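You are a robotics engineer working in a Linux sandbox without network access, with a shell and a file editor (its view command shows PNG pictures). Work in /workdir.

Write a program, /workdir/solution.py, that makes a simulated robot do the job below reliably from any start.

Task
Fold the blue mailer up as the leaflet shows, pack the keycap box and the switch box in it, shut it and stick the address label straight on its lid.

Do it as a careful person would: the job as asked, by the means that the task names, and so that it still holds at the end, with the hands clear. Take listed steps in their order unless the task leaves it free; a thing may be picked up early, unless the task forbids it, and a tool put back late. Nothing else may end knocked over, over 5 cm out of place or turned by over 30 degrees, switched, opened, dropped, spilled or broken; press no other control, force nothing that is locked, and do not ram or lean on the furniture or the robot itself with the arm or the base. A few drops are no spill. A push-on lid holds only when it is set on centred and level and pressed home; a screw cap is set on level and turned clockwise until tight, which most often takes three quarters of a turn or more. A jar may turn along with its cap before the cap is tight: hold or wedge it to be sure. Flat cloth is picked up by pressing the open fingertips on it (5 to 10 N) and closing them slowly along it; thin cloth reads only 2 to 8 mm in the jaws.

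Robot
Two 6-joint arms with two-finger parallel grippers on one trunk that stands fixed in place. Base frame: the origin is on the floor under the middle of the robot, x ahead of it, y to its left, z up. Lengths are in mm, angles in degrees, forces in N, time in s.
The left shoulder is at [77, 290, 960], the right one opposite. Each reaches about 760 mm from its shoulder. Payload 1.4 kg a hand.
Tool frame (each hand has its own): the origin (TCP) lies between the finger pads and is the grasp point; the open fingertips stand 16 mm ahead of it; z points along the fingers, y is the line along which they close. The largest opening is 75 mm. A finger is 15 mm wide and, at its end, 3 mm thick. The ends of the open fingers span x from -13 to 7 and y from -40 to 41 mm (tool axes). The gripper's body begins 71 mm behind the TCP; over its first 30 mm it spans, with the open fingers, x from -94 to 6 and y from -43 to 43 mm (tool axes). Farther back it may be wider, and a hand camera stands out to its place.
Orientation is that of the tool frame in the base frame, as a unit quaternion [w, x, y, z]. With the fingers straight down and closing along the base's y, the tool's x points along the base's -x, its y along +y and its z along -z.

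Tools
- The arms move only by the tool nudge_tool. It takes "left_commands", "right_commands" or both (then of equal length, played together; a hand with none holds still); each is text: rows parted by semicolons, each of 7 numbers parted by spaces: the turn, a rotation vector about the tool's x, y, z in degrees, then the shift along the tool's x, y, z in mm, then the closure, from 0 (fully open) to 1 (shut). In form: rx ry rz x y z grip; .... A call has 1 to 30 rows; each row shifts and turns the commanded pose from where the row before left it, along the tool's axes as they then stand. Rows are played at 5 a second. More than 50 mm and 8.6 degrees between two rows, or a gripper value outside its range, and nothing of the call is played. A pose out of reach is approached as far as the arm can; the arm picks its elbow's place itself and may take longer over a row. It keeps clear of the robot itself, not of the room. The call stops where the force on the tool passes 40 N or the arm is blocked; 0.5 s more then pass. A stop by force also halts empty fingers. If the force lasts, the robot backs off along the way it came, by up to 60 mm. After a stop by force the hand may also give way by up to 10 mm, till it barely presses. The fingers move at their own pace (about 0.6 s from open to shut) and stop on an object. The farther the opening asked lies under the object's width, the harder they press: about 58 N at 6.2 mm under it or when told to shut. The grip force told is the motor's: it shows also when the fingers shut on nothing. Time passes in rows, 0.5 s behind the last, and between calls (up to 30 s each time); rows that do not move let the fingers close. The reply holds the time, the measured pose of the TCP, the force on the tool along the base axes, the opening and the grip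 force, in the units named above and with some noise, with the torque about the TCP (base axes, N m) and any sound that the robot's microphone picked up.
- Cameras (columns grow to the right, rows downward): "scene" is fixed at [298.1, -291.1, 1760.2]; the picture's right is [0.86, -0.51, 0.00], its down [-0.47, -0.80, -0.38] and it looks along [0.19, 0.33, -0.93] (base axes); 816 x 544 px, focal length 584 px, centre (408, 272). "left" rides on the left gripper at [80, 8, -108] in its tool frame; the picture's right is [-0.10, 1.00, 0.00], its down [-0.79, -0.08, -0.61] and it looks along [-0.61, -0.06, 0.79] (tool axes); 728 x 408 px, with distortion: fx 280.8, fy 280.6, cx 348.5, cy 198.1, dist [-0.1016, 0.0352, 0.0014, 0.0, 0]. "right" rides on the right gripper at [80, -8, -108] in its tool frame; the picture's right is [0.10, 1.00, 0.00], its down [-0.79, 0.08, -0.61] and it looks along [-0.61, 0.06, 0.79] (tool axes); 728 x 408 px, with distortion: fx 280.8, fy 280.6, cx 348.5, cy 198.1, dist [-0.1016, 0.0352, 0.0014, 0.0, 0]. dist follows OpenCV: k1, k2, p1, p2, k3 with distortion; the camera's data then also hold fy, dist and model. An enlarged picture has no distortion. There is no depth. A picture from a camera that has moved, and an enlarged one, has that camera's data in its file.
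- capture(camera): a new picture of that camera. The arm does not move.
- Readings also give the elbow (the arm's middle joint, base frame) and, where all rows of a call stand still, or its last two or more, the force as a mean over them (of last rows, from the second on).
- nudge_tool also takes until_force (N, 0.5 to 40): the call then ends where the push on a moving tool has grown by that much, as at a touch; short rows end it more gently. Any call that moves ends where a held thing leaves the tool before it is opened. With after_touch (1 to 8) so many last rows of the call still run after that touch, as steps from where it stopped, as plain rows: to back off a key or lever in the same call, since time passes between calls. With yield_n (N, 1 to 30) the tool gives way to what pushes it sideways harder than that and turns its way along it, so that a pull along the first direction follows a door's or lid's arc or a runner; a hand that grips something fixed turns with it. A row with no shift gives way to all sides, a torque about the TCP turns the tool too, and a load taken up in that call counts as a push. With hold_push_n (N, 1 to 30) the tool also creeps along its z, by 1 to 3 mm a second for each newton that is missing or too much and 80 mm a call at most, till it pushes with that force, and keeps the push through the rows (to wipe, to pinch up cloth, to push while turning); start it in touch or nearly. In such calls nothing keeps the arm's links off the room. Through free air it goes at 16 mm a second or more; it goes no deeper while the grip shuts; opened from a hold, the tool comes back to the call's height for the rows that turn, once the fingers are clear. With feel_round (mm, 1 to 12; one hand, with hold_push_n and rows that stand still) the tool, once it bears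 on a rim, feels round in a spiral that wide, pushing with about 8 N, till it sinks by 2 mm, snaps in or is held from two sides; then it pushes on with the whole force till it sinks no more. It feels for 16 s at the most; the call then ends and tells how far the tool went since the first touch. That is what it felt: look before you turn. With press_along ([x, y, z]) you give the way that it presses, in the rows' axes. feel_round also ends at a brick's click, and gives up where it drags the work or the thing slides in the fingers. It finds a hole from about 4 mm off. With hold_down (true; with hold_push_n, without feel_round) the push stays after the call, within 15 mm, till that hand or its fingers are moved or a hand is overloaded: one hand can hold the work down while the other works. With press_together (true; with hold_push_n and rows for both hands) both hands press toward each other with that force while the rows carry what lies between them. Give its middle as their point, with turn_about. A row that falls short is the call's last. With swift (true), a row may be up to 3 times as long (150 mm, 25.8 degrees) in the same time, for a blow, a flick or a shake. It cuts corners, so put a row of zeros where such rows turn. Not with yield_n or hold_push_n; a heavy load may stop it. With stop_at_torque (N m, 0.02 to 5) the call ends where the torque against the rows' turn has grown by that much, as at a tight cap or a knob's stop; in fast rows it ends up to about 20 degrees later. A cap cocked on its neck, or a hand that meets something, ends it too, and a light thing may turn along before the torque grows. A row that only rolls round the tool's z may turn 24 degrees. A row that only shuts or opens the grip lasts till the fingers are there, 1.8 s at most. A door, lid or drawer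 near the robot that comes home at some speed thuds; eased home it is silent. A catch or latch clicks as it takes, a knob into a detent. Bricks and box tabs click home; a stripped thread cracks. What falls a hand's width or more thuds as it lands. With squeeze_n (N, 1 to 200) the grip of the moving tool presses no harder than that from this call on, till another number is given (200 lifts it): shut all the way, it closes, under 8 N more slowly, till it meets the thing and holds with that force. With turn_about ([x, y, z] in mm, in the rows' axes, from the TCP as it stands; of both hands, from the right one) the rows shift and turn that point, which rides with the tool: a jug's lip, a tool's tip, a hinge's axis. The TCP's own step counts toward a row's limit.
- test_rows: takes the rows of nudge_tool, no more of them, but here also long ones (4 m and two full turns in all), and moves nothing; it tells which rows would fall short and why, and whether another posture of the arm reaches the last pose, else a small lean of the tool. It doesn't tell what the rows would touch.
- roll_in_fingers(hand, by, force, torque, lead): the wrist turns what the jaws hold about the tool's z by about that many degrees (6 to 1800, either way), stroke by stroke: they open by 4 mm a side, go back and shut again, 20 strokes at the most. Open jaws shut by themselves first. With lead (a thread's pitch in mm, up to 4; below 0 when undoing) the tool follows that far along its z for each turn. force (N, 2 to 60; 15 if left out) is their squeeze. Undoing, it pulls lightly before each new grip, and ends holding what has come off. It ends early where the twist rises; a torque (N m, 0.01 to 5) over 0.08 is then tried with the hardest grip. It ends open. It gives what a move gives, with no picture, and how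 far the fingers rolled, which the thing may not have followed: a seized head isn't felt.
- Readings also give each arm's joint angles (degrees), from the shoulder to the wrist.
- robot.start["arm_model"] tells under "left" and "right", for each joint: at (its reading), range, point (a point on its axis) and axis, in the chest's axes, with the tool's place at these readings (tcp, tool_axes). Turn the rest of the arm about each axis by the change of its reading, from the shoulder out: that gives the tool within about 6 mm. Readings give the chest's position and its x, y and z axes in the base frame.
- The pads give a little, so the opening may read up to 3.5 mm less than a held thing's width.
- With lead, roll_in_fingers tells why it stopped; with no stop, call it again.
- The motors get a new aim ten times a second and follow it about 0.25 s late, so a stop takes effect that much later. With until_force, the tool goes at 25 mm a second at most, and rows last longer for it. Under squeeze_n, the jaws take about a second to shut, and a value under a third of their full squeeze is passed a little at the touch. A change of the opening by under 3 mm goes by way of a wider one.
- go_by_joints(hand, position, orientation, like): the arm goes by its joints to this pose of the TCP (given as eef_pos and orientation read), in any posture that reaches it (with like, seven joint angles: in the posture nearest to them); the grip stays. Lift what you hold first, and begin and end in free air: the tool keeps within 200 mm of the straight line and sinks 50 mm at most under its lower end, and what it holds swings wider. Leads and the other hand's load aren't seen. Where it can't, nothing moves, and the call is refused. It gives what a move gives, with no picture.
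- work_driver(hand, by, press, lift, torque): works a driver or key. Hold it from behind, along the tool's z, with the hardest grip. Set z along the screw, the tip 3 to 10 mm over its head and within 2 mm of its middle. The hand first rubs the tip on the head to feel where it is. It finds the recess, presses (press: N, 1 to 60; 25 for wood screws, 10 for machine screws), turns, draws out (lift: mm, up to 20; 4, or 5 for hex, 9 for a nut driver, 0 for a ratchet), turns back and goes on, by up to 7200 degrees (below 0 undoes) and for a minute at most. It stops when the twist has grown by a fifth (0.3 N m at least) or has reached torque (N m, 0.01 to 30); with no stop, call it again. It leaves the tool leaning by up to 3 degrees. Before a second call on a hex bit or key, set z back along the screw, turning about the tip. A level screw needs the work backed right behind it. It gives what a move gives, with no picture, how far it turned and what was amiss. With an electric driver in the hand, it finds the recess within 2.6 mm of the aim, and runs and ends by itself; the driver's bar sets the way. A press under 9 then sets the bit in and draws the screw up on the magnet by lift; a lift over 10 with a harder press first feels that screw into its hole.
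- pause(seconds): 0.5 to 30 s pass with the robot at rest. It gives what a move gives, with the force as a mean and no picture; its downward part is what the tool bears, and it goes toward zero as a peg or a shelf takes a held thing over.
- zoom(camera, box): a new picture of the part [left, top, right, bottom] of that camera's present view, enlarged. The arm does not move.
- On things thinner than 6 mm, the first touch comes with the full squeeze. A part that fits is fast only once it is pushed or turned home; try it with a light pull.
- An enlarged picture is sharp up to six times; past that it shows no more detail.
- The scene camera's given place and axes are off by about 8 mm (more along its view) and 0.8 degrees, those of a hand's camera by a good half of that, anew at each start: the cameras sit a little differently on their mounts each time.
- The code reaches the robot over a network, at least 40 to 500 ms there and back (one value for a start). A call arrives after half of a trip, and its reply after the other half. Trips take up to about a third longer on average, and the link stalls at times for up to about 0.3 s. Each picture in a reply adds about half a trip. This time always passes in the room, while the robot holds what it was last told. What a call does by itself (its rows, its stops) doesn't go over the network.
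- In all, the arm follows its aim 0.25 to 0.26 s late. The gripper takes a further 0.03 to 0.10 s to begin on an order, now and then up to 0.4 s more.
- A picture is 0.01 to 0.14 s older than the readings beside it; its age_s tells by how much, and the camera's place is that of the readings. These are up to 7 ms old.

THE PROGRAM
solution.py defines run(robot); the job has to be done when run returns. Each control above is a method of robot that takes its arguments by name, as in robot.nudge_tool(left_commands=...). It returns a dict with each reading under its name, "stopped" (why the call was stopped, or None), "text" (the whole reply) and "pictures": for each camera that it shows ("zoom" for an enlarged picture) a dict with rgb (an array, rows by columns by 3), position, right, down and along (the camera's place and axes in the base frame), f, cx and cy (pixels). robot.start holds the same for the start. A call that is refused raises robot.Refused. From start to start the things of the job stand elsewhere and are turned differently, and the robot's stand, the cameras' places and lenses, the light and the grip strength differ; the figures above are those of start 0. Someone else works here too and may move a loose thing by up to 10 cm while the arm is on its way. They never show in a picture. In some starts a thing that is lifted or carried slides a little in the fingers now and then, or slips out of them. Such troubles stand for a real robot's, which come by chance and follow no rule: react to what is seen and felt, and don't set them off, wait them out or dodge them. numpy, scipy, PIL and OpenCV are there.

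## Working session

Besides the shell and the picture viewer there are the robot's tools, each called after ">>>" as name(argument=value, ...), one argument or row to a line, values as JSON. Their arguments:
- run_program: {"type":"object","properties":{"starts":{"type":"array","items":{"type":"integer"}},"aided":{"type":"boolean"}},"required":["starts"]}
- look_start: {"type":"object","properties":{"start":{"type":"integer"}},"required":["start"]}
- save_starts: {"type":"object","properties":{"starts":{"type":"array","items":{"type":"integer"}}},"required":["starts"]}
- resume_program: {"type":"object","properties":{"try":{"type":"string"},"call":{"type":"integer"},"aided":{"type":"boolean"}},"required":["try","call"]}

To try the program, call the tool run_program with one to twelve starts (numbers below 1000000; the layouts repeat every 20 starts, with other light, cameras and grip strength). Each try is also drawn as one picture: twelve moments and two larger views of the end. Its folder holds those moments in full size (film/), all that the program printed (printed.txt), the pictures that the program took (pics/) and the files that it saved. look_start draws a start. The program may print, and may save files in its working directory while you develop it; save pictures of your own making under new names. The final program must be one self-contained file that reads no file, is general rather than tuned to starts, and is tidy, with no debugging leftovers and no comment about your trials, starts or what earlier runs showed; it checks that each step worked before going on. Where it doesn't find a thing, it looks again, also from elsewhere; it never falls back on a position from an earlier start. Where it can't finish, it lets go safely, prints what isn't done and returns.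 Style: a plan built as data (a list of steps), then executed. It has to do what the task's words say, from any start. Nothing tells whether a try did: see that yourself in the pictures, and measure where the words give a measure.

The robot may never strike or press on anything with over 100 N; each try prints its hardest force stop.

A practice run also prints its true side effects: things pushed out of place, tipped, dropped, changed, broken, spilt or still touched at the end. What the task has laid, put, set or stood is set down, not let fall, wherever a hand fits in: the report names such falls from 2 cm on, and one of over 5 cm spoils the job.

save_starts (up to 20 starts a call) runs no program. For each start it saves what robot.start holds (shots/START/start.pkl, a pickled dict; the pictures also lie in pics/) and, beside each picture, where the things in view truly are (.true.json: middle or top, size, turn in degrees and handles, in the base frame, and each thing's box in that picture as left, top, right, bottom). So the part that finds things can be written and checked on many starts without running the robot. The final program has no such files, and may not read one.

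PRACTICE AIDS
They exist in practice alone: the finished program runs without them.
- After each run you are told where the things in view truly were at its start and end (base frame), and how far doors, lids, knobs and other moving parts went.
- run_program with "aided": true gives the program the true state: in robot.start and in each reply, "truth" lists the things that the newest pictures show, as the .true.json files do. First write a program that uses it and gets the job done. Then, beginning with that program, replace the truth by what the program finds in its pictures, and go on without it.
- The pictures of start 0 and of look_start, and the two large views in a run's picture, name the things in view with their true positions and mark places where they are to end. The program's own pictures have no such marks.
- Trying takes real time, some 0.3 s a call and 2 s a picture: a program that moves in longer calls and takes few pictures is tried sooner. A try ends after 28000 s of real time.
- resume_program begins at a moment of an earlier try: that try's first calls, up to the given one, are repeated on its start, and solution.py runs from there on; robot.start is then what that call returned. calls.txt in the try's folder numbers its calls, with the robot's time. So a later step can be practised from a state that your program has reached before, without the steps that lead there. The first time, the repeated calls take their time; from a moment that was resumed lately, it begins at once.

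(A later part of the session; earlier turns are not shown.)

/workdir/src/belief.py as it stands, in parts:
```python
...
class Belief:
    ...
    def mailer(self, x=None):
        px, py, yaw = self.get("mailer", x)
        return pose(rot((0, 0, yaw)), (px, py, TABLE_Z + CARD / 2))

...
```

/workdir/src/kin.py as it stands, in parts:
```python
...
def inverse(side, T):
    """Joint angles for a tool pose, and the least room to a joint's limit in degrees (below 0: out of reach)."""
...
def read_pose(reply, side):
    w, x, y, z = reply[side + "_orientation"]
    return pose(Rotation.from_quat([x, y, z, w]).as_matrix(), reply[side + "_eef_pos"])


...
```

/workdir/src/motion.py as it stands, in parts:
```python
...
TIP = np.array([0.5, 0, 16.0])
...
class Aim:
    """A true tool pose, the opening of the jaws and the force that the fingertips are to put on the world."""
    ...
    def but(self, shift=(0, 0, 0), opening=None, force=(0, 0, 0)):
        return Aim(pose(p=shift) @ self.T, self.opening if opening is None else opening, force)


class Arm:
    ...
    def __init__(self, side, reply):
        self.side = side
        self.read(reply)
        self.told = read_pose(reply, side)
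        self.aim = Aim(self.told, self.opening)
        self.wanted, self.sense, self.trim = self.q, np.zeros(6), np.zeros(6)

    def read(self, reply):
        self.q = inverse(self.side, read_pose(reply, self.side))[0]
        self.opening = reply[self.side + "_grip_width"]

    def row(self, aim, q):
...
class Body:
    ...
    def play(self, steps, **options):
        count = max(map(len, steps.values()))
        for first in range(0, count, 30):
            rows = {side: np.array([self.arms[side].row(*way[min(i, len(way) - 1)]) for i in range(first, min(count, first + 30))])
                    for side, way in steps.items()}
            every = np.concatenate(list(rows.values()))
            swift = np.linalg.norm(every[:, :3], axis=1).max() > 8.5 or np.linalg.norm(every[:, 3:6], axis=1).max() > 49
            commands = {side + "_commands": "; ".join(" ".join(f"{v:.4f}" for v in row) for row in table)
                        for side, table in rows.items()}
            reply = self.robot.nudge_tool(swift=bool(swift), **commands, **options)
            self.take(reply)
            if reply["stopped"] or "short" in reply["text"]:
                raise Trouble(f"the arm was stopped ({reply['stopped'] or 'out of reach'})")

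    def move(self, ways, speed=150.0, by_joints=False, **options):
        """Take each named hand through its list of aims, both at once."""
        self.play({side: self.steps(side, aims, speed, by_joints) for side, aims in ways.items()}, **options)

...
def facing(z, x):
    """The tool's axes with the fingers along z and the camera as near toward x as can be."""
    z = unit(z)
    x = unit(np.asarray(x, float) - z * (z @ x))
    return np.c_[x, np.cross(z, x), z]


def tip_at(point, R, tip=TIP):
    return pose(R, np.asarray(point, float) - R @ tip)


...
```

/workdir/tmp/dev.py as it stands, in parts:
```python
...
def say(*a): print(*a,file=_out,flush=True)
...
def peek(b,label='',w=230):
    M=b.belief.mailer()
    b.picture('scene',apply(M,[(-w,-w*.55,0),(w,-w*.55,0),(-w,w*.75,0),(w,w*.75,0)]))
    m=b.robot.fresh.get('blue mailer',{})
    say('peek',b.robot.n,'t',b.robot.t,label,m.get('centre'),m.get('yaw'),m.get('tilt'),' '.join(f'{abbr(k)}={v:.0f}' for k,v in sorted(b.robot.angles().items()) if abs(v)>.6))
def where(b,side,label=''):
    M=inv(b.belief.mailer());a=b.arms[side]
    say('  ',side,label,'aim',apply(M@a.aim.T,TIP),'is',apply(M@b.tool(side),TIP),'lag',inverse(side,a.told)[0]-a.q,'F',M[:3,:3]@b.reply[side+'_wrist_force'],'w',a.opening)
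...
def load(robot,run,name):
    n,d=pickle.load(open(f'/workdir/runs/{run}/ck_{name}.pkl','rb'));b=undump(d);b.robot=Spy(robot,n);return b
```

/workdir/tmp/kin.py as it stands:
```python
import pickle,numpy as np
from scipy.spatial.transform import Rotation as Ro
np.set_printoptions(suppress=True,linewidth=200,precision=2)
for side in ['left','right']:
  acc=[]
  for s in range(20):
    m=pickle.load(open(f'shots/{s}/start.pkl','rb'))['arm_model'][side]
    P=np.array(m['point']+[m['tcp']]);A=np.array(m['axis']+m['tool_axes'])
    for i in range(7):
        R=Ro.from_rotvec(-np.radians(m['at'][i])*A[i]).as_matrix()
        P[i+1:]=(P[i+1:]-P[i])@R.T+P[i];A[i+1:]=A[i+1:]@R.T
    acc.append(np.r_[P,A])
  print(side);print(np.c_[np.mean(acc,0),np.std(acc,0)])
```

View /workdir/tmp/a.png

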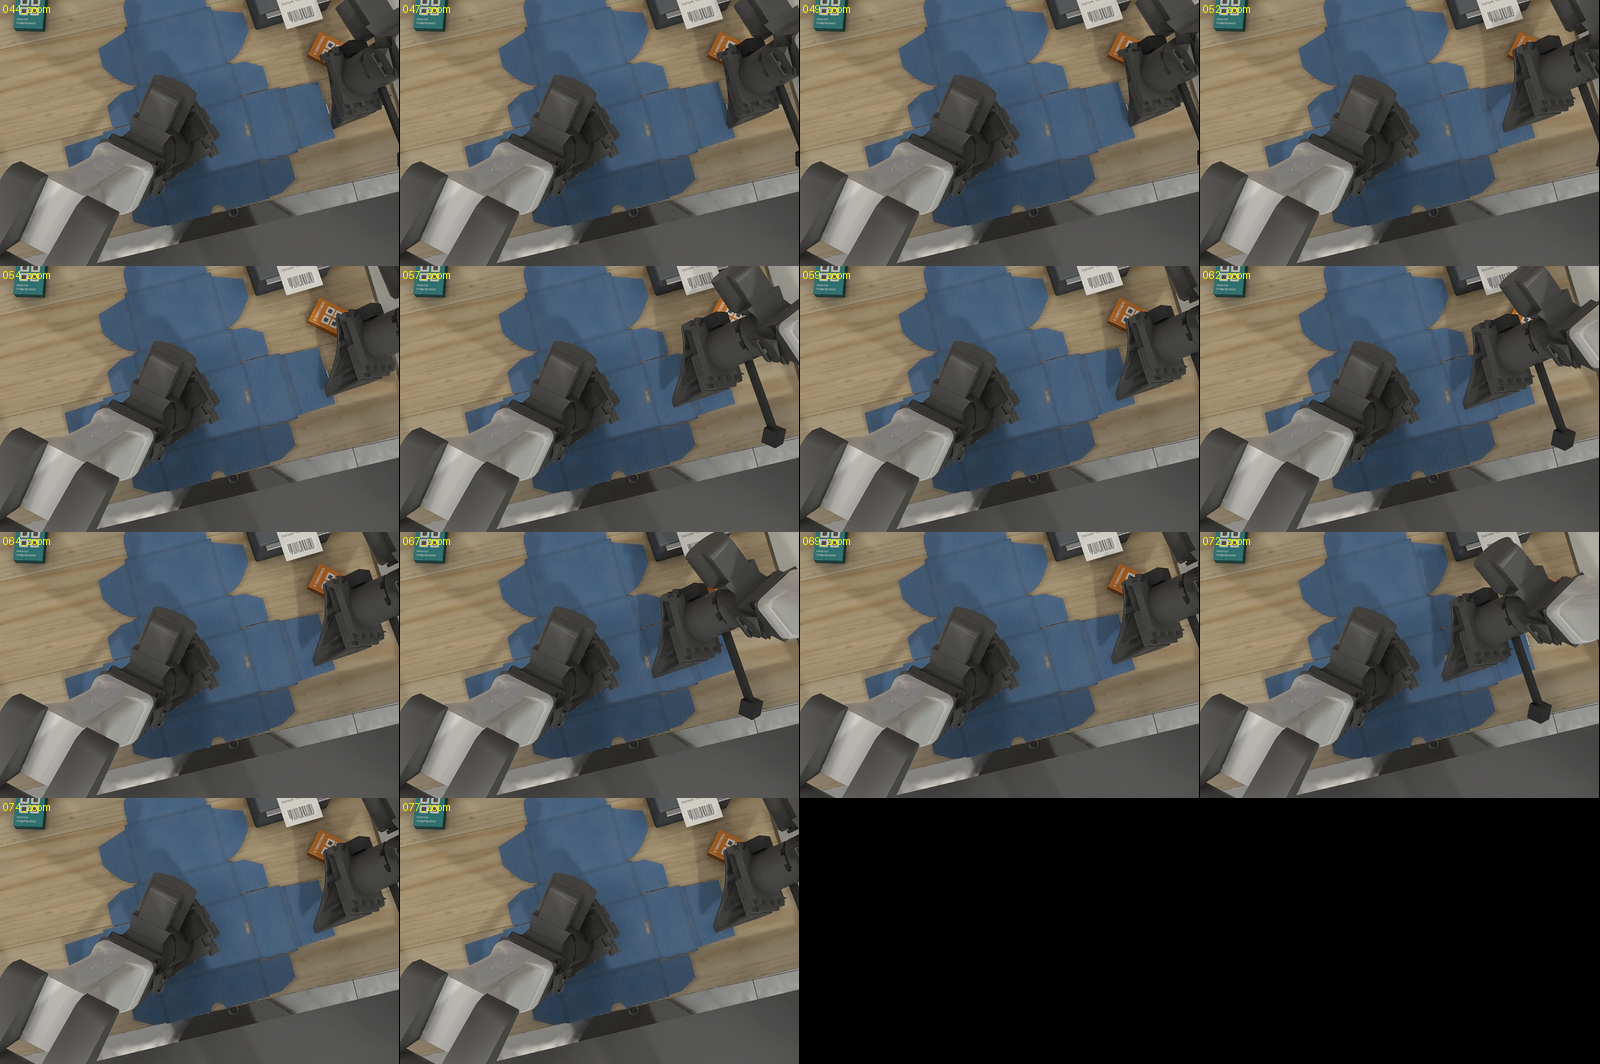

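```bash
cd /workdir; cat > tmp/e6.py <<'E'

def run(robot):
    b=load(robot,'006_start10','cal');B=b.belief;M=B.mailer()
    sd=lambda a:np.sin(np.radians(a));cd=lambda a:np.cos(np.radians(a))
    def at(p,z,x,f=(0,0,0),w=0):
        R=facing(z,x)
        return Aim(M@tip_at(p,R,TIP+(0,-np.sign(R[2,1])*w/2,0)),w,M[:3,:3]@np.array(f,float))
    hz,hx=(.5,.2,-1),(-1,-.3,0);rx=(0,-1,0)
    b.move({'left':[at((-30,0,30),hz,hx)],'right':[at((208,-25,30),(-.5,0,-1),rx)]},350,True)
    b.move({'left':[at((-30,0,1),hz,hx),at((-30,0,1),hz,hx,(0,0,-15))]},100)
    for tau,w,F in [(60,20,4),(45,20,4),(20,20,6),(60,0,4),(40,0,6),(20,0,8)]:
        rz=(-sd(tau),0,-cd(tau));say('variant',tau,w,F)
        A=lambda x,h,f=(0,0,0):at((x,-25,h),rz,rx,f,w)
        b.move({'right':[A(208,20)]},250)
        b.move({'right':[A(208,0),A(208,-1,(0,0,-2)),A(199,-1,(-1,0,-2)),A(199,-1,(-F,0,-2))]},60);where(b,'right')
        b.move({'right':[A(199,12,(-F,0,0))]},30);where(b,'right');peek(b)
        b.move({'right':[A(199,12),A(215,20)]},200)
E
./mk tmp/e6.py
```

```text
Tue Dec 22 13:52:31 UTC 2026
```

>>> resume_program(
  try="006_start10",
  call=32,
  aided=true,
)

```text
start 10: the program crashed; ended at 56 s after 9 calls; force stops 1, the hardest at 40 N; side effects: none; picture: runs/008_start10/film.png
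truly, at the start (base frame, mm): blue mailer middle [302.0, 50.0, 741.0], turned -88.0 degrees; keycap box middle [575.0, 260.0, 748.0], turned -105.0 degrees; blue mailer inside top [306.0, 50.0, 743.0], turned -88.0 degrees; switch box middle [386.0, -183.0, 748.0], turned -41.0 degrees; address label middle [466.0, -133.0, 815.0], turned -86.0 degrees; blue mailer left back ear middle [377.0, 151.0, 741.0], turned to 0.0 degrees (shut 90.0, open 0.0); blue mailer left wall top middle [298.0, 191.0, 741.0], turned to -0.0 degrees (shut 90.0, open 0.0); blue mailer left outer wall middle [299.0, 159.0, 741.0], turned to -0.0 degrees (shut 90.0, open 0.0); blue mailer left inner wall middle [297.0, 222.0, 741.0], turned to -0.0 degrees (shut 90.0, open 0.0); blue mailer right inner wall middle [307.0, -121.0, 741.0], turned to -0.0 degrees (shut 90.0, open 0.0); blue mailer right wall top middle [306.0, -90.0, 741.0], turned to -0.0 degrees (shut 90.0, open 0.0); label feeder middle [509.0, -130.0, 777.0], turned -86.0 degrees; blue mailer left lid wing middle [456.0, 145.0, 741.0], turned to 0.0 degrees (shut 90.0, open 0.0); blue mailer right outer wall middle [305.0, -59.0, 741.0], turned to -0.0 degrees (shut 90.0, open 0.0); blue mailer right back ear middle [383.0, -46.0, 741.0], turned to 0.0 degrees (shut 90.0, open 0.0); blue mailer left front ear middle [222.0, 147.0, 741.0], turned to -0.0 degrees (shut 90.0, open 0.0)
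truly, at the end (base frame, mm): blue mailer middle [303.0, 49.0, 741.0], turned -88.0 degrees; keycap box middle [575.0, 260.0, 748.0], turned -105.0 degrees; blue mailer inside top [307.0, 49.0, 743.0], turned -88.0 degrees; switch box middle [387.0, -178.0, 748.0], turned -41.0 degrees; address label middle [466.0, -133.0, 815.0], turned -86.0 degrees; blue mailer right inner wall middle [308.0, -122.0, 742.0], turned to -0.0 degrees (shut 90.0, open 0.0); blue mailer left outer wall middle [300.0, 158.0, 742.0], turned to 0.0 degrees (shut 90.0, open 0.0); blue mailer right wall top middle [307.0, -91.0, 742.0], turned to -0.0 degrees (shut 90.0, open 0.0); blue mailer front wall middle [224.0, 47.0, 742.0], turned to 0.0 degrees (shut 90.0, open 0.0); blue mailer back wall middle [382.0, 52.0, 742.0], turned to 0.0 degrees (shut 90.0, open 0.0); blue mailer left front ear middle [223.0, 146.0, 742.0], turned to 0.0 degrees (shut 90.0, open 0.0); blue mailer left back ear middle [378.0, 151.0, 742.0], turned to 0.0 degrees (shut 90.0, open 0.0); blue mailer right outer wall middle [306.0, -60.0, 742.0], turned to 0.0 degrees (shut 90.0, open 0.0); blue mailer left wall top middle [299.0, 190.0, 742.0], turned to -0.0 degrees (shut 90.0, open 0.0); blue mailer right front ear middle [228.0, -52.0, 742.0], turned to 0.0 degrees (shut 90.0, open 0.0); blue mailer left inner wall middle [298.0, 221.0, 742.0], turned to -0.0 degrees (shut 90.0, open 0.0)
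truly, parts that move: blue mailer left back ear turns from 90 (shut) to 0 (open) degrees: 0 at the start, 0 to 0 on the way, 0 at the end; blue mailer left wall top turns from 90 (shut) to 0 (open) degrees: -0 at the start, -0 to -0 on the way, -0 at the end; blue mailer left outer wall turns from 90 (shut) to 0 (open) degrees: -0 at the start, -0 to -0 on the way, 0 at the end; blue mailer left inner wall turns from 90 (shut) to 0 (open) degrees: -0 at the start, -0 to -0 on the way, -0 at the end; blue mailer right inner wall turns from 90 (shut) to 0 (open) degrees: -0 at the start, -0 to -0 on the way, -0 at the end; blue mailer right wall top turns from 90 (shut) to 0 (open) degrees: -0 at the start, -0 to -0 on the way, -0 at the end; blue mailer left lid wing turns from 90 (shut) to 0 (open) degrees: 0 at the start, 0 to 0 on the way, 0 at the end; blue mailer right outer wall turns from 90 (shut) to 0 (open) degrees: -0 at the start, -0 to -0 on the way, 0 at the end
Traceback (most recent call last):
  File "solution.py", line 721, in run
    b.move({'right':[A(208,0),A(208,-1,(0,0,-2)),A(199,-1,(-1,0,-2)),A(199,-1,(-F,0,-2))]},60);where(b,'right')
    ~~~~~~^^^^^^^^^^^^^^^^^^^^^^^^^^^^^^^^^^^^^^^^^^^^^^^^^^^^^^^^^^^^^^^^^^^^^^^^^^^^^^^^^^^^
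  File "solution.py", line 590, in move
    self.play({side: self.steps(side, aims, speed, by_joints) for side, aims in ways.items()}, **options)
    ~~~~~~~~~^^^^^^^^^^^^^^^^^^^^^^^^^^^^^^^^^^^^^^^^^^^^^^^^^^^^^^^^^^^^^^^^^^^^^^^^^^^^^^^^^^^^^^^^^^^^
  File "solution.py", line 586, in play
    raise Trouble(f"the arm was stopped ({reply['stopped'] or 'out of reach'})")
<run_path>.Trouble: the arm was stopped (stopped in row 5 (right hand): the force on the tool passed its limit at 40 N (the readings are from after the stop); the commanded pose is now the measured one)
```

```bash
cd /workdir; ./last 6 3 500
```

```text
runs/008_start10
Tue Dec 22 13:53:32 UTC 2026
variant 60 20 4
   right  aim [194.  -25.    7.7] is [191.4 -25.9  10.1] lag [ 0.4  0.   0.4 -1.  -0.3  0.7] F [0.5 0.6 0.6] w 19.5
   right  aim [194.  -25.   20.7] is [188.3 -31.   26.3] lag [ 0.4 -0.9  0.2 -0.2 -0.5  1. ] F [ 1.1  1.  -2.4] w 19.5
peek 38 t 50.5  [302.0, 50.0, 741.0] -88.0 0 
variant 45 20 4
   ! 41 nudge_tool ['stops so far: 1, the hardest at 40 N', 'stopped in row 5 (right hand): the force on the tool passed its limit at 40 N (the readings are from after the stop); the commanded pose is now the measured on
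```

```bash
cd /workdir; python3 - <<'E'
s=open('src/motion.py').read()
s=s.replace('''            if reply["stopped"] or "short" in reply["text"]:
''','''            if reply["stopped"] or "short by" in reply["text"]:
                for side in steps:
                    self.arms[side].halt(reply)
''')
s=s.replace('''        self.read(reply)
        self.told = read_pose(reply, side)
        self.aim = Aim(self.told, self.opening)
        self.wanted, self.sense, self.trim = self.q, np.zeros(6), np.zeros(6)
''','''        self.read(reply)
        self.aim = Aim(read_pose(reply, side), self.opening)
        self.halt(reply)

    def halt(self, reply):
        """After a stop, the motors are told to stay where the arm is."""
        self.told, self.aim = read_pose(reply, self.side), self.aim.but()
        self.wanted, self.sense, self.trim = self.q, np.zeros(6), np.zeros(6)
''')
open('src/motion.py','w').write(s)
E
cat > tmp/e6.py <<'E'

def run(robot):
    b=load(robot,'006_start10','cal');B=b.belief;M=B.mailer()
    sd=lambda a:np.sin(np.radians(a));cd=lambda a:np.cos(np.radians(a))
    def at(p,z,x,f=(0,0,0),w=0):
        R=facing(z,x)
        return Aim(M@tip_at(p,R,TIP+(0,-np.sign(R[2,1])*w/2,0)),w,M[:3,:3]@np.array(f,float))
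    hz,hx=(-.5,.2,-1),(1,-.3,0);rx=(0,-1,0)
    b.move({'right':[at((30,0,30),hz,hx)],'left':[at((-208,25,30),(.5,0,-1),rx)]},350,True)
    b.move({'right':[at((30,0,6),hz,hx),at((30,0,1),hz,hx),at((30,0,1),hz,hx,(0,0,-15))]},100)
    for tau,w,F in [(20,0,8),(20,20,6),(40,0,6),(45,20,4),(60,20,4),(60,0,4)]:
        rz=(sd(tau),0,-cd(tau))
        A=lambda x,h,f=(0,0,0):at((-x,25,h),rz,rx,np.multiply(f,(-1,1,1)),w)
        say('variant',tau,w,F,inverse('left',A(200,0).T))
        try:
          b.move({'left':[A(208,12)]},250)
          b.move({'left':[A(208,0),A(208,-1,(0,0,-2))]},30);where(b,'left')
          b.move({'left':[A(199,-1,(-1,0,-2)),A(199,-1,(-F,0,-2))]},30);where(b,'left')
          b.move({'left':[A(199,12,(-F,0,0))]},30);where(b,'left');peek(b)
          b.move({'left':[A(199,12),A(215,20)]},200)
        except Trouble as e: where(b,'left');say(e)
E
./mk tmp/e6.py
```

```text
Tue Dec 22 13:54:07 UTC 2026
```

>>> resume_program(
  try="006_start10",
  call=32,
  aided=true,
)

```text
start 10: the program ran to its end; ended at 92 s after 38 calls; force stops 0; side effects: post box is still touched; picture: runs/009_start10/film.png
truly, at the start (base frame, mm): blue mailer middle [302.0, 50.0, 741.0], turned -88.0 degrees; keycap box middle [575.0, 260.0, 748.0], turned -105.0 degrees; blue mailer inside top [306.0, 50.0, 743.0], turned -88.0 degrees; switch box middle [386.0, -183.0, 748.0], turned -41.0 degrees; address label middle [466.0, -133.0, 815.0], turned -86.0 degrees; blue mailer left back ear middle [377.0, 151.0, 741.0], turned to 0.0 degrees (shut 90.0, open 0.0); blue mailer left wall top middle [298.0, 191.0, 741.0], turned to -0.0 degrees (shut 90.0, open 0.0); blue mailer left outer wall middle [299.0, 159.0, 741.0],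 turned to -0.0 degrees (shut 90.0, open 0.0); blue mailer left inner wall middle [297.0, 222.0, 741.0], turned to -0.0 degrees (shut 90.0, open 0.0); blue mailer right inner wall middle [307.0, -121.0, 741.0], turned to -0.0 degrees (shut 90.0, open 0.0); blue mailer right wall top middle [306.0, -90.0, 741.0], turned to -0.0 degrees (shut 90.0, open 0.0); label feeder middle [509.0, -130.0, 777.0], turned -86.0 degrees; blue mailer left lid wing middle [456.0, 145.0, 741.0], turned to 0.0 degrees (shut 90.0, open 0.0); blue mailer right outer wall middle [305.0, -59.0, 741.0], turned to -0.0 degrees (shut 90.0, open 0.0); blue mailer right back ear middle [383.0, -46.0, 741.0], turned to 0.0 degrees (shut 90.0, open 0.0); blue mailer left front ear middle [222.0, 147.0, 741.0], turned to -0.0 degrees (shut 90.0, open 0.0)
truly, at the end (base frame, mm): blue mailer middle [302.0, 50.0, 741.0], turned -88.0 degrees; keycap box middle [575.0, 260.0, 748.0], turned -105.0 degrees; switch box middle [386.0, -183.0, 748.0], turned -41.0 degrees; address label middle [466.0, -133.0, 815.0], turned -86.0 degrees; blue mailer left inner wall middle [297.0, 222.0, 743.0], turned to 1.0 degrees (shut 90.0, open 0.0); blue mailer right outer wall middle [305.0, -59.0, 742.0], turned to 0.1 degrees (shut 90.0, open 0.0); blue mailer front wall middle [224.0, 48.0, 742.0], turned to 0.1 degrees (shut 90.0, open 0.0); blue mailer left wall top middle [298.0, 191.0, 742.0], turned to 0.9 degrees (shut 90.0, open 0.0); blue mailer right front ear middle [228.0, -51.0, 742.0], turned to 0.0 degrees (shut 90.0, open 0.0); blue mailer back wall middle [381.0, 52.0, 742.0], turned to 0.0 degrees (shut 90.0, open 0.0); blue mailer right back ear middle [383.0, -47.0, 742.0], turned to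 0.0 degrees (shut 90.0, open 0.0); blue mailer left outer wall middle [299.0, 159.0, 742.0], turned to 0.5 degrees (shut 90.0, open 0.0); blue mailer right inner wall middle [307.0, -122.0, 742.0], turned to -0.0 degrees (shut 90.0, open 0.0); blue mailer left back ear middle [377.0, 151.0, 742.0], turned to 0.0 degrees (shut 90.0, open 0.0); blue mailer left front ear middle [222.0, 146.0, 742.0], turned to 0.0 degrees (shut 90.0, open 0.0); blue mailer lid middle [459.0, 54.0, 742.0], turned to 0.0 degrees (shut 90.0, open 0.0)
truly, parts that move: blue mailer left back ear turns from 90 (shut) to 0 (open) degrees: 0 at the start, 0 to 0 on the way, 0 at the end; blue mailer left wall top turns from 90 (shut) to 0 (open) degrees: -0 at the start, -0 to 3.1 on the way, 0.9 at the end; blue mailer left outer wall turns from 90 (shut) to 0 (open) degrees: -0 at the start, -0 to 6.4 on the way, 0.5 at the end; blue mailer left inner wall turns from 90 (shut) to 0 (open) degrees: -0 at the start, -0 to 2.9 on the way, 1 at the end; blue mailer right inner wall turns from 90 (shut) to 0 (open) degrees: -0 at the start, -0 to -0 on the way, -0 at the end; blue mailer right wall top turns from 90 (shut) to 0 (open) degrees: -0 at the start, -0 to -0 on the way, -0 at the end; blue mailer left lid wing turns from 90 (shut) to 0 (open) degrees: 0 at the start, 0 to 0 on the way, 0 at the end; blue mailer right outer wall turns from 90 (shut) to 0 (open) degrees: -0 at the start, -0 to 0.1 on the way, 0.1 at the end
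```

```bash
cd /workdir; ./last 6 3 500
```

```text
runs/009_start10
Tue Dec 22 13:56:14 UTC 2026
variant 20 0 8 (array([ -2.8,  30.7, 125.6,  24.1,  70. ,  -1.1]), np.float64(49.39613653260898))
   left  aim [-208.   25.   -1.] is [-209.6   23.9   -1.2] lag [ 0.4  0.8  0.8 -1.5  1.1  0.6] F [-1.5  3.4  7.4] w 0.0
   left  aim [-199.   25.   -1.] is [-199.6   23.4    0.1] lag [ 2.   0.3  0.7 -1.3 -6.4  2.3] F [-10.7   2.4   2.9] w 0.0
   left  aim [-199.   25.   12.] is [-173.1   20.8   19.3] lag [ 0.1 -0.8 -0.4  0.3 -1.3  0.9] F [-0.4 -1.1 -2.1] w 0.0
peek 39 t 51.5  [302.0, 50.0, 741.0] -88.0 0 LI=1 LT=1
variant 20 20 6 (array([ -1. ,  29.9, 125.7,  24.1,  70. ,   0.7]), np.float64(49.25852772395143))
   left  aim [-198.6   25.     2.4] is [-199.8   23.7    2.5] lag [ 0.3  1.2  0.4 -1.1  0.6  0.1] F [-1.   0.3  7. ] w 20.0
   left  aim [-189.6   25.     2.4] is [-188.4   23.5    4. ] lag [ 1.3  0.6  0.4 -1.4 -4.6  1.6] F [-6.7 -0.3  2. ] w 20.6
   left  aim [-189.6   25.    15.4] is [-187.6   23.    15.4] lag [ 1.2 -0.7 -0.7  0.4 -5.3  1.4] F [-6.2 -1.4 -2.3] w 20.3
peek 45 t 59.6  [302.0, 50.0, 741.0] -88.0 0 LI=2 LO=4 LT=3
variant 40 0 6 (array([-12.8,  39.1, 121.3,  28.8,  50.9, -14.4]), np.float64(48.89940309949522))
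   left  aim [-208.   25.   -1.] is [-209.1   26.5   -0.1] lag [-0.1  1.2 -0.3 -1.5  0.7 -0.4] F [0.1 0.6 2.2] w 0.0
   left  aim [-199.   25.   -1.] is [-200.3   23.9    0.8] lag [ 1.7  0.3  0.7 -0.4 -4.   1.5] F [-11.4   3.    1.6] w 0.0
   left  aim [-199.   25.   12.] is [-182.1   19.8   21.5] lag [ 0.1 -0.5  0.4  0.6 -1.2  0.7] F [-1.9  2.3 -3. ] w 0.0
peek 51 t 67.3  [302.0, 50.0, 741.0] -88.0 0 LI=1 LT=1
variant 45 20 4 (array([-13.7,  40.5, 120.1,  31.2,  46.2, -16.7]), np.float64(44.2323576943957))
   left  aim [-200.9   25.     6.1] is [-201.7   26.3    7.7] lag [ 0.3  1.2 -0.2 -2.   0.7 -0.7] F [-3.5  0.7  3.1] w 19.9
   left  aim [-191.9   25.     6.1] is [-192.2   24.7    8.6] lag [ 1.   0.4  0.7 -1.  -2.3  0.9] F [-7.   1.8  2.2] w 20.0
   left  aim [-191.9   25.    19.1] is [-191.5   24.2   18. ] lag [ 0.8 -0.6  0.6  1.7 -3.5  1. ] F [-5.1  2.6 -2.3] w 20.1
peek 57 t 75.4  [302.0, 50.0, 741.0] -88.0 0 LI=2 LO=3 LT=2
variant 60 20 4 (array([-19.1,  51.7, 111.3,  44.4,  34.3, -32. ]), np.float64(32.25786001550208))
   left  aim [-203.    25.     7.7] is [-203.8   26.3   10. ] lag [-0.1  1.4 -0.5 -2.3  0.9 -0.6] F [ 2.2 -2.8  5.4] w 19.9
   left  aim [-194.    25.     7.7] is [-191.1   24.    11.4] lag [ 0.5  0.4  0.6 -1.5 -1.   0.7] F [-2.2  0.1  0.2] w 20.0
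   left  aim [-194.    25.    20.7] is [-187.2   21.1   23.7] lag [ 0.3 -1.   0.6  0.6 -1.2  0.7] F [-2.7  0.9 -3.3] w 20.0
peek 63 t 82.9  [302.0, 50.0, 741.0] -88.0 0 LI=3 LO=6 LT=3
variant 60 0 4 (array([-19.9,  53.8, 110. ,  44.7,  34.7, -33.4]), np.float64(32.65282113978456))
   left  aim [-208.   25.   -1.] is [-208.9   24.3    0.6] lag [ 0.4  1.2 -0.4 -2.7  0.7 -0. ] F [-0.6 -2.2  4.7] w 0.1
   left  aim [-199.   25.   -1.] is [-200.7   24.8    1. ] lag [ 1.2  0.3  0.7 -1.3 -1.6  0.5] F [-7.5  1.   1.8] w 0.1
   left  aim [-199.   25.   12.] is [-200.2   24.7   11. ] lag [ 1.2 -0.7  0.9  1.7 -2.7  0.8] F [-6.   1.2 -1.9] w 0.1
peek 69 t 90.3  [302.0, 50.0, 741.0] -88.0 0 LI=3 LO=2 LT=3
```

```bash
cd /workdir && ls && ls tmp src runs && cat src/ORDER && cat mk last && cat src/kin.py src/model.py
```

```text
__pycache__
last
mk
pics
runs
shots
solution.py
src
start0
tmp
runs:
002_start7
003_start7
004_start10
004_start16
004_start7
005_start10
005_start7
006_start10
007_start10
008_start10
009_start10

src:
ORDER
belief.py
find.py
kin.py
model.py
motion.py
vision.py

tmp:
a.png
a2.py
a3.py
a4.py
a5.py
b.png
cal.pkl
dev.py
e1.py
e2.py
e3.py
e4.py
e5.py
e6.py
geo.py
kin.py
lib.py
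m0.png
m1.png
m2.png
m3.png
m4.png
mont.py
rect.png
rect.py
t.py
kin.py model.py vision.py find.py belief.py motion.py
#!/bin/bash
cd /workdir; (for f in $(cat src/ORDER); do cat src/$f; done; cat tmp/dev.py "$@") > solution.py; python3 -m py_compile solution.py; date
#!/bin/bash
# show log of newest run, montage of pics whose number >= $1 into tmp/a.png
cd /workdir; d=$(ls -d runs/* | tail -1); echo $d; date; cat $d/log.txt | cut -c1-220
fs=$(ls $d/pics/*.png | grep -v '/000_' | tail -${1:-12})
python3 tmp/mont.py tmp/a.png ${2:-4} ${3:-400} $fs
import numpy as np
import cv2
from scipy.optimize import least_squares
from scipy.spatial.transform import Rotation

# ---------------------------------------------------------------- poses

def unit(v):
    v = np.asarray(v, float)
    return v / np.linalg.norm(v)


def rot(rotvec_deg):
    return cv2.Rodrigues(np.radians(np.asarray(rotvec_deg, float)))[0]


def rotvec(R):
    return np.degrees(Rotation.from_matrix(R).as_rotvec())


def pose(R=np.eye(3), p=(0, 0, 0)):
    T = np.eye(4)
    T[:3, :3], T[:3, 3] = R, p
    return T


def inv(T):
    return pose(T[:3, :3].T, -T[:3, :3].T @ T[:3, 3])


def apply(T, points):
    return np.asarray(points, float) @ T[:3, :3].T + T[:3, 3]


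def hinge(point, axis, degrees):
    """The turn about a line, as a pose."""
    R = rot(np.asarray(axis, float) * degrees)
    return pose(R, np.asarray(point, float) - R @ point)


def blend(A, B, s):
    turn = rot(s * rotvec(A[:3, :3].T @ B[:3, :3]))
    return pose(A[:3, :3] @ turn, (1 - s) * A[:3, 3] + s * B[:3, 3])


def wrap(degrees, period=360.0):
    return (degrees + period / 2) % period - period / 2


# ---------------------------------------------------------------- arm kinematics

SIGN = {"left": 1, "right": -1}
JOINT_RANGE = np.array([[-148, 173], [-88, 118], [2, 175], [-88, 88], [2, 178], [-118, 118]], float)
CHEST_Z = 960.0


def chain(side):
    """Joint points, joint axes and the tool pose with all six joints at zero."""
    s = SIGN[side]
    points = np.array([[60, 300, 0], [80, 300, 0], [80, 300, 264], [20, 300, 509], [20, 300, 583], [20, 300, 583]], float)
    axes = np.array([[0, 0, -s], [0, 1, 0], [0, 1, 0], [0, 1, 0], [-s, 0, 0], [0, 1, 0]], float)
    tool = pose(np.array([[1, 0, 0], [0, 0, s], [0, -s, 0]], float).T, (64, 133.7 * s, 583 + CHEST_Z))
    return points * (1, s, 1) + (0, 0, CHEST_Z), axes, tool


CHAIN = {side: chain(side) for side in SIGN}


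def forward(side, q):
    """The tool pose, the joint points and the joint axes at joint angles q."""
    points, axes, tool = CHAIN[side]
    T, at, along = np.eye(4), [], []
    for point, axis, angle in zip(points, axes, q):
        at.append(apply(T, point))
        along.append(T[:3, :3] @ axis)
        T = T @ hinge(point, axis, angle)
    return T @ tool, np.array(at), np.array(along)


def inverse(side, T):
    """Joint angles for a tool pose, and the least room to a joint's limit in degrees (below 0: out of reach)."""
    s = SIGN[side]
    x, z = T[:3, 0], T[:3, 2]
    wrist = T[:3, 3] - 44 * x - 166.3 * z - (60, 300 * s, CHEST_Z)
    bearing = np.arctan2(wrist[1], wrist[0])
    out = np.array([np.cos(bearing), np.sin(bearing), 0])
    across = np.array([-out[1], out[0], 0])
    pitch = np.arctan2(z @ out, z[2]) % (2 * np.pi)
    r, h = wrist @ out - 20 - 74 * np.sin(pitch), wrist[2] - 74 * np.cos(pitch)
    upper, fore, kink = 264.0, np.hypot(60, 245), np.arctan2(60, 245)
    cosine = (r * r + h * h - upper ** 2 - fore ** 2) / (2 * upper * fore)
    bend = np.arccos(np.clip(cosine, -1, 1))
    shoulder = np.arctan2(r, h) - np.arctan2(fore * np.sin(bend), upper + fore * np.cos(bend))
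    x0 = out * np.cos(pitch) - np.array([0, 0, np.sin(pitch)])
    roll = np.arctan2(np.cross(x0, x) @ z, x0 @ x)
    q = np.degrees([-s * bearing, shoulder, bend + kink, pitch - shoulder - bend - kink,
                    np.arccos(np.clip(-s * (z @ across), -1, 1)), -s * roll])
    stretch = np.degrees(bend) - 12 if cosine < 1 else -12 - 100 * (cosine - 1)
    return q, min(stretch, (q - JOINT_RANGE[:, 0]).min(), (JOINT_RANGE[:, 1] - q).min())


def read_pose(reply, side):
    w, x, y, z = reply[side + "_orientation"]
    return pose(Rotation.from_quat([x, y, z, w]).as_matrix(), reply[side + "_eef_pos"])


def read_joints(reply, side):
    return np.delete(np.array(reply[side + "_joint angles"], float), 2)


# ---------------------------------------------------------------- the mailer's cut
# Mailer frame: origin in the middle of the floor panel, x to the right, y to the back, z up.

CARD = 2.9


def both_halves(right_half):
    return right_half + [(-x, y) for x, y in right_half[::-1]]


def make_panels():
    """name: (parent, hinge point, hinge axis, outline), all as in the flat blank."""
    notch = [(10.5 * np.sin(a), -107.1 + 10.5 * np.cos(a)) for a in np.radians([12, 38, 64, 90])]
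    corner = [(43.2 + 21 * np.cos(a), 233.7 + 21 * np.sin(a)) for a in np.radians([0, 22.5, 45, 67.5, 90])]
    panels = {
        "floor": (None, None, None, both_halves([(80.25, -50.5), (80.25, 50.5)])),
        "front": ("floor", (0, -50.5, 0), (-1, 0, 0), both_halves(notch + [(76.85, -107.1), (76.85, -50.5)])),
        "back": ("floor", (0, 50.5, 0), (1, 0, 0), both_halves([(76.85, 50.5), (76.85, 107.3)])),
        "lid": ("back", (0, 107.3, 0), (1, 0, 0), both_halves([(69.3, 107.3), (69.3, 204.7)])),
        "tuck": ("lid", (0, 204.7, 0), (1, 0, 0), both_halves([(64.2, 204.7)] + corner)),
    }
    ear = [(76.85, 53.4), (118.6, 53.4), (122.6, 57.5), (122.6, 88.6), (97.5, 103.2), (76.85, 104.4)]
    sided = {
        "front ear": ("front", 76.85, [(x, -y) for x, y in ear[::-1]]),
        "back ear": ("back", 76.85, ear),
        "wing": ("lid", 69.1, [(69.1, 109.5), (76.8, 110.6), (82.4, 113.1), (91.5, 119.2), (100, 127.5),
                               (110.3, 140.5), (116, 150.4), (116, 180.9), (69.1, 197.8)]),
        "outer": ("floor", 80.25, [(80.25, -50.5), (85, -51.9), (137.3, -51.9), (137.3, 51.9), (85, 51.9), (80.25, 50.5)]),
        "top": ("outer", 137.3, [(137.3, -47.7), (144.05, -47.7), (144.05, 47.7), (137.3, 47.7)]),
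        "inner": ("top", 144.05, [(144.05, -47.7), (197.9, -44.5), (197.9, -10.3), (200.9, -7.7),
                                  (200.9, 7.7), (197.9, 10.3), (197.9, 44.5), (144.05, 47.7)]),
    }
    for side, s in (("left", -1), ("right", 1)):
        for name, (parent, x, outline) in sided.items():
            parent = f"{side} {parent}" if parent in sided else parent
            panels[f"{side} {name}"] = (parent, (s * x, 0, 0), (0, -s, 0), [(s * u, v) for u, v in outline[::s]])
    return panels


PANELS = make_panels()
SLOTS = [[(s * x, y) for x, y in [(71, -10.8), (71, 10.8), (75.8, 10.8), (75.8, -10.8)][::s]] for s in (-1, 1)]


def panel_poses(angles):
    """For each panel, the pose that takes its flat points to their folded place."""
    poses = {}
    for name, (parent, point, axis, _) in PANELS.items():
        poses[name] = poses[parent] @ hinge(point, axis, angles.get(name, 0.0)) if parent else np.eye(4)
    return poses


def edge_samples(outlines, step=5.0):
    """Points on the upper and lower edges of anticlockwise outlines, and the edges' directions."""
    points, tangents = [], []
    for outline in outlines:
        for a, b in zip(np.array(outline), np.roll(outline, -1, axis=0)):
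            count = max(1, round(np.linalg.norm(b - a) / step))
            for s in (np.arange(count) + 0.5) / count:
                for z in (-CARD / 2, CARD / 2):
                    points.append([*(a + s * (b - a)), z])
                    tangents.append([*unit(b - a), 0])
    return np.array(points), np.array(tangents)


EDGES = {name: edge_samples([panel[3]]) for name, panel in PANELS.items()}
```

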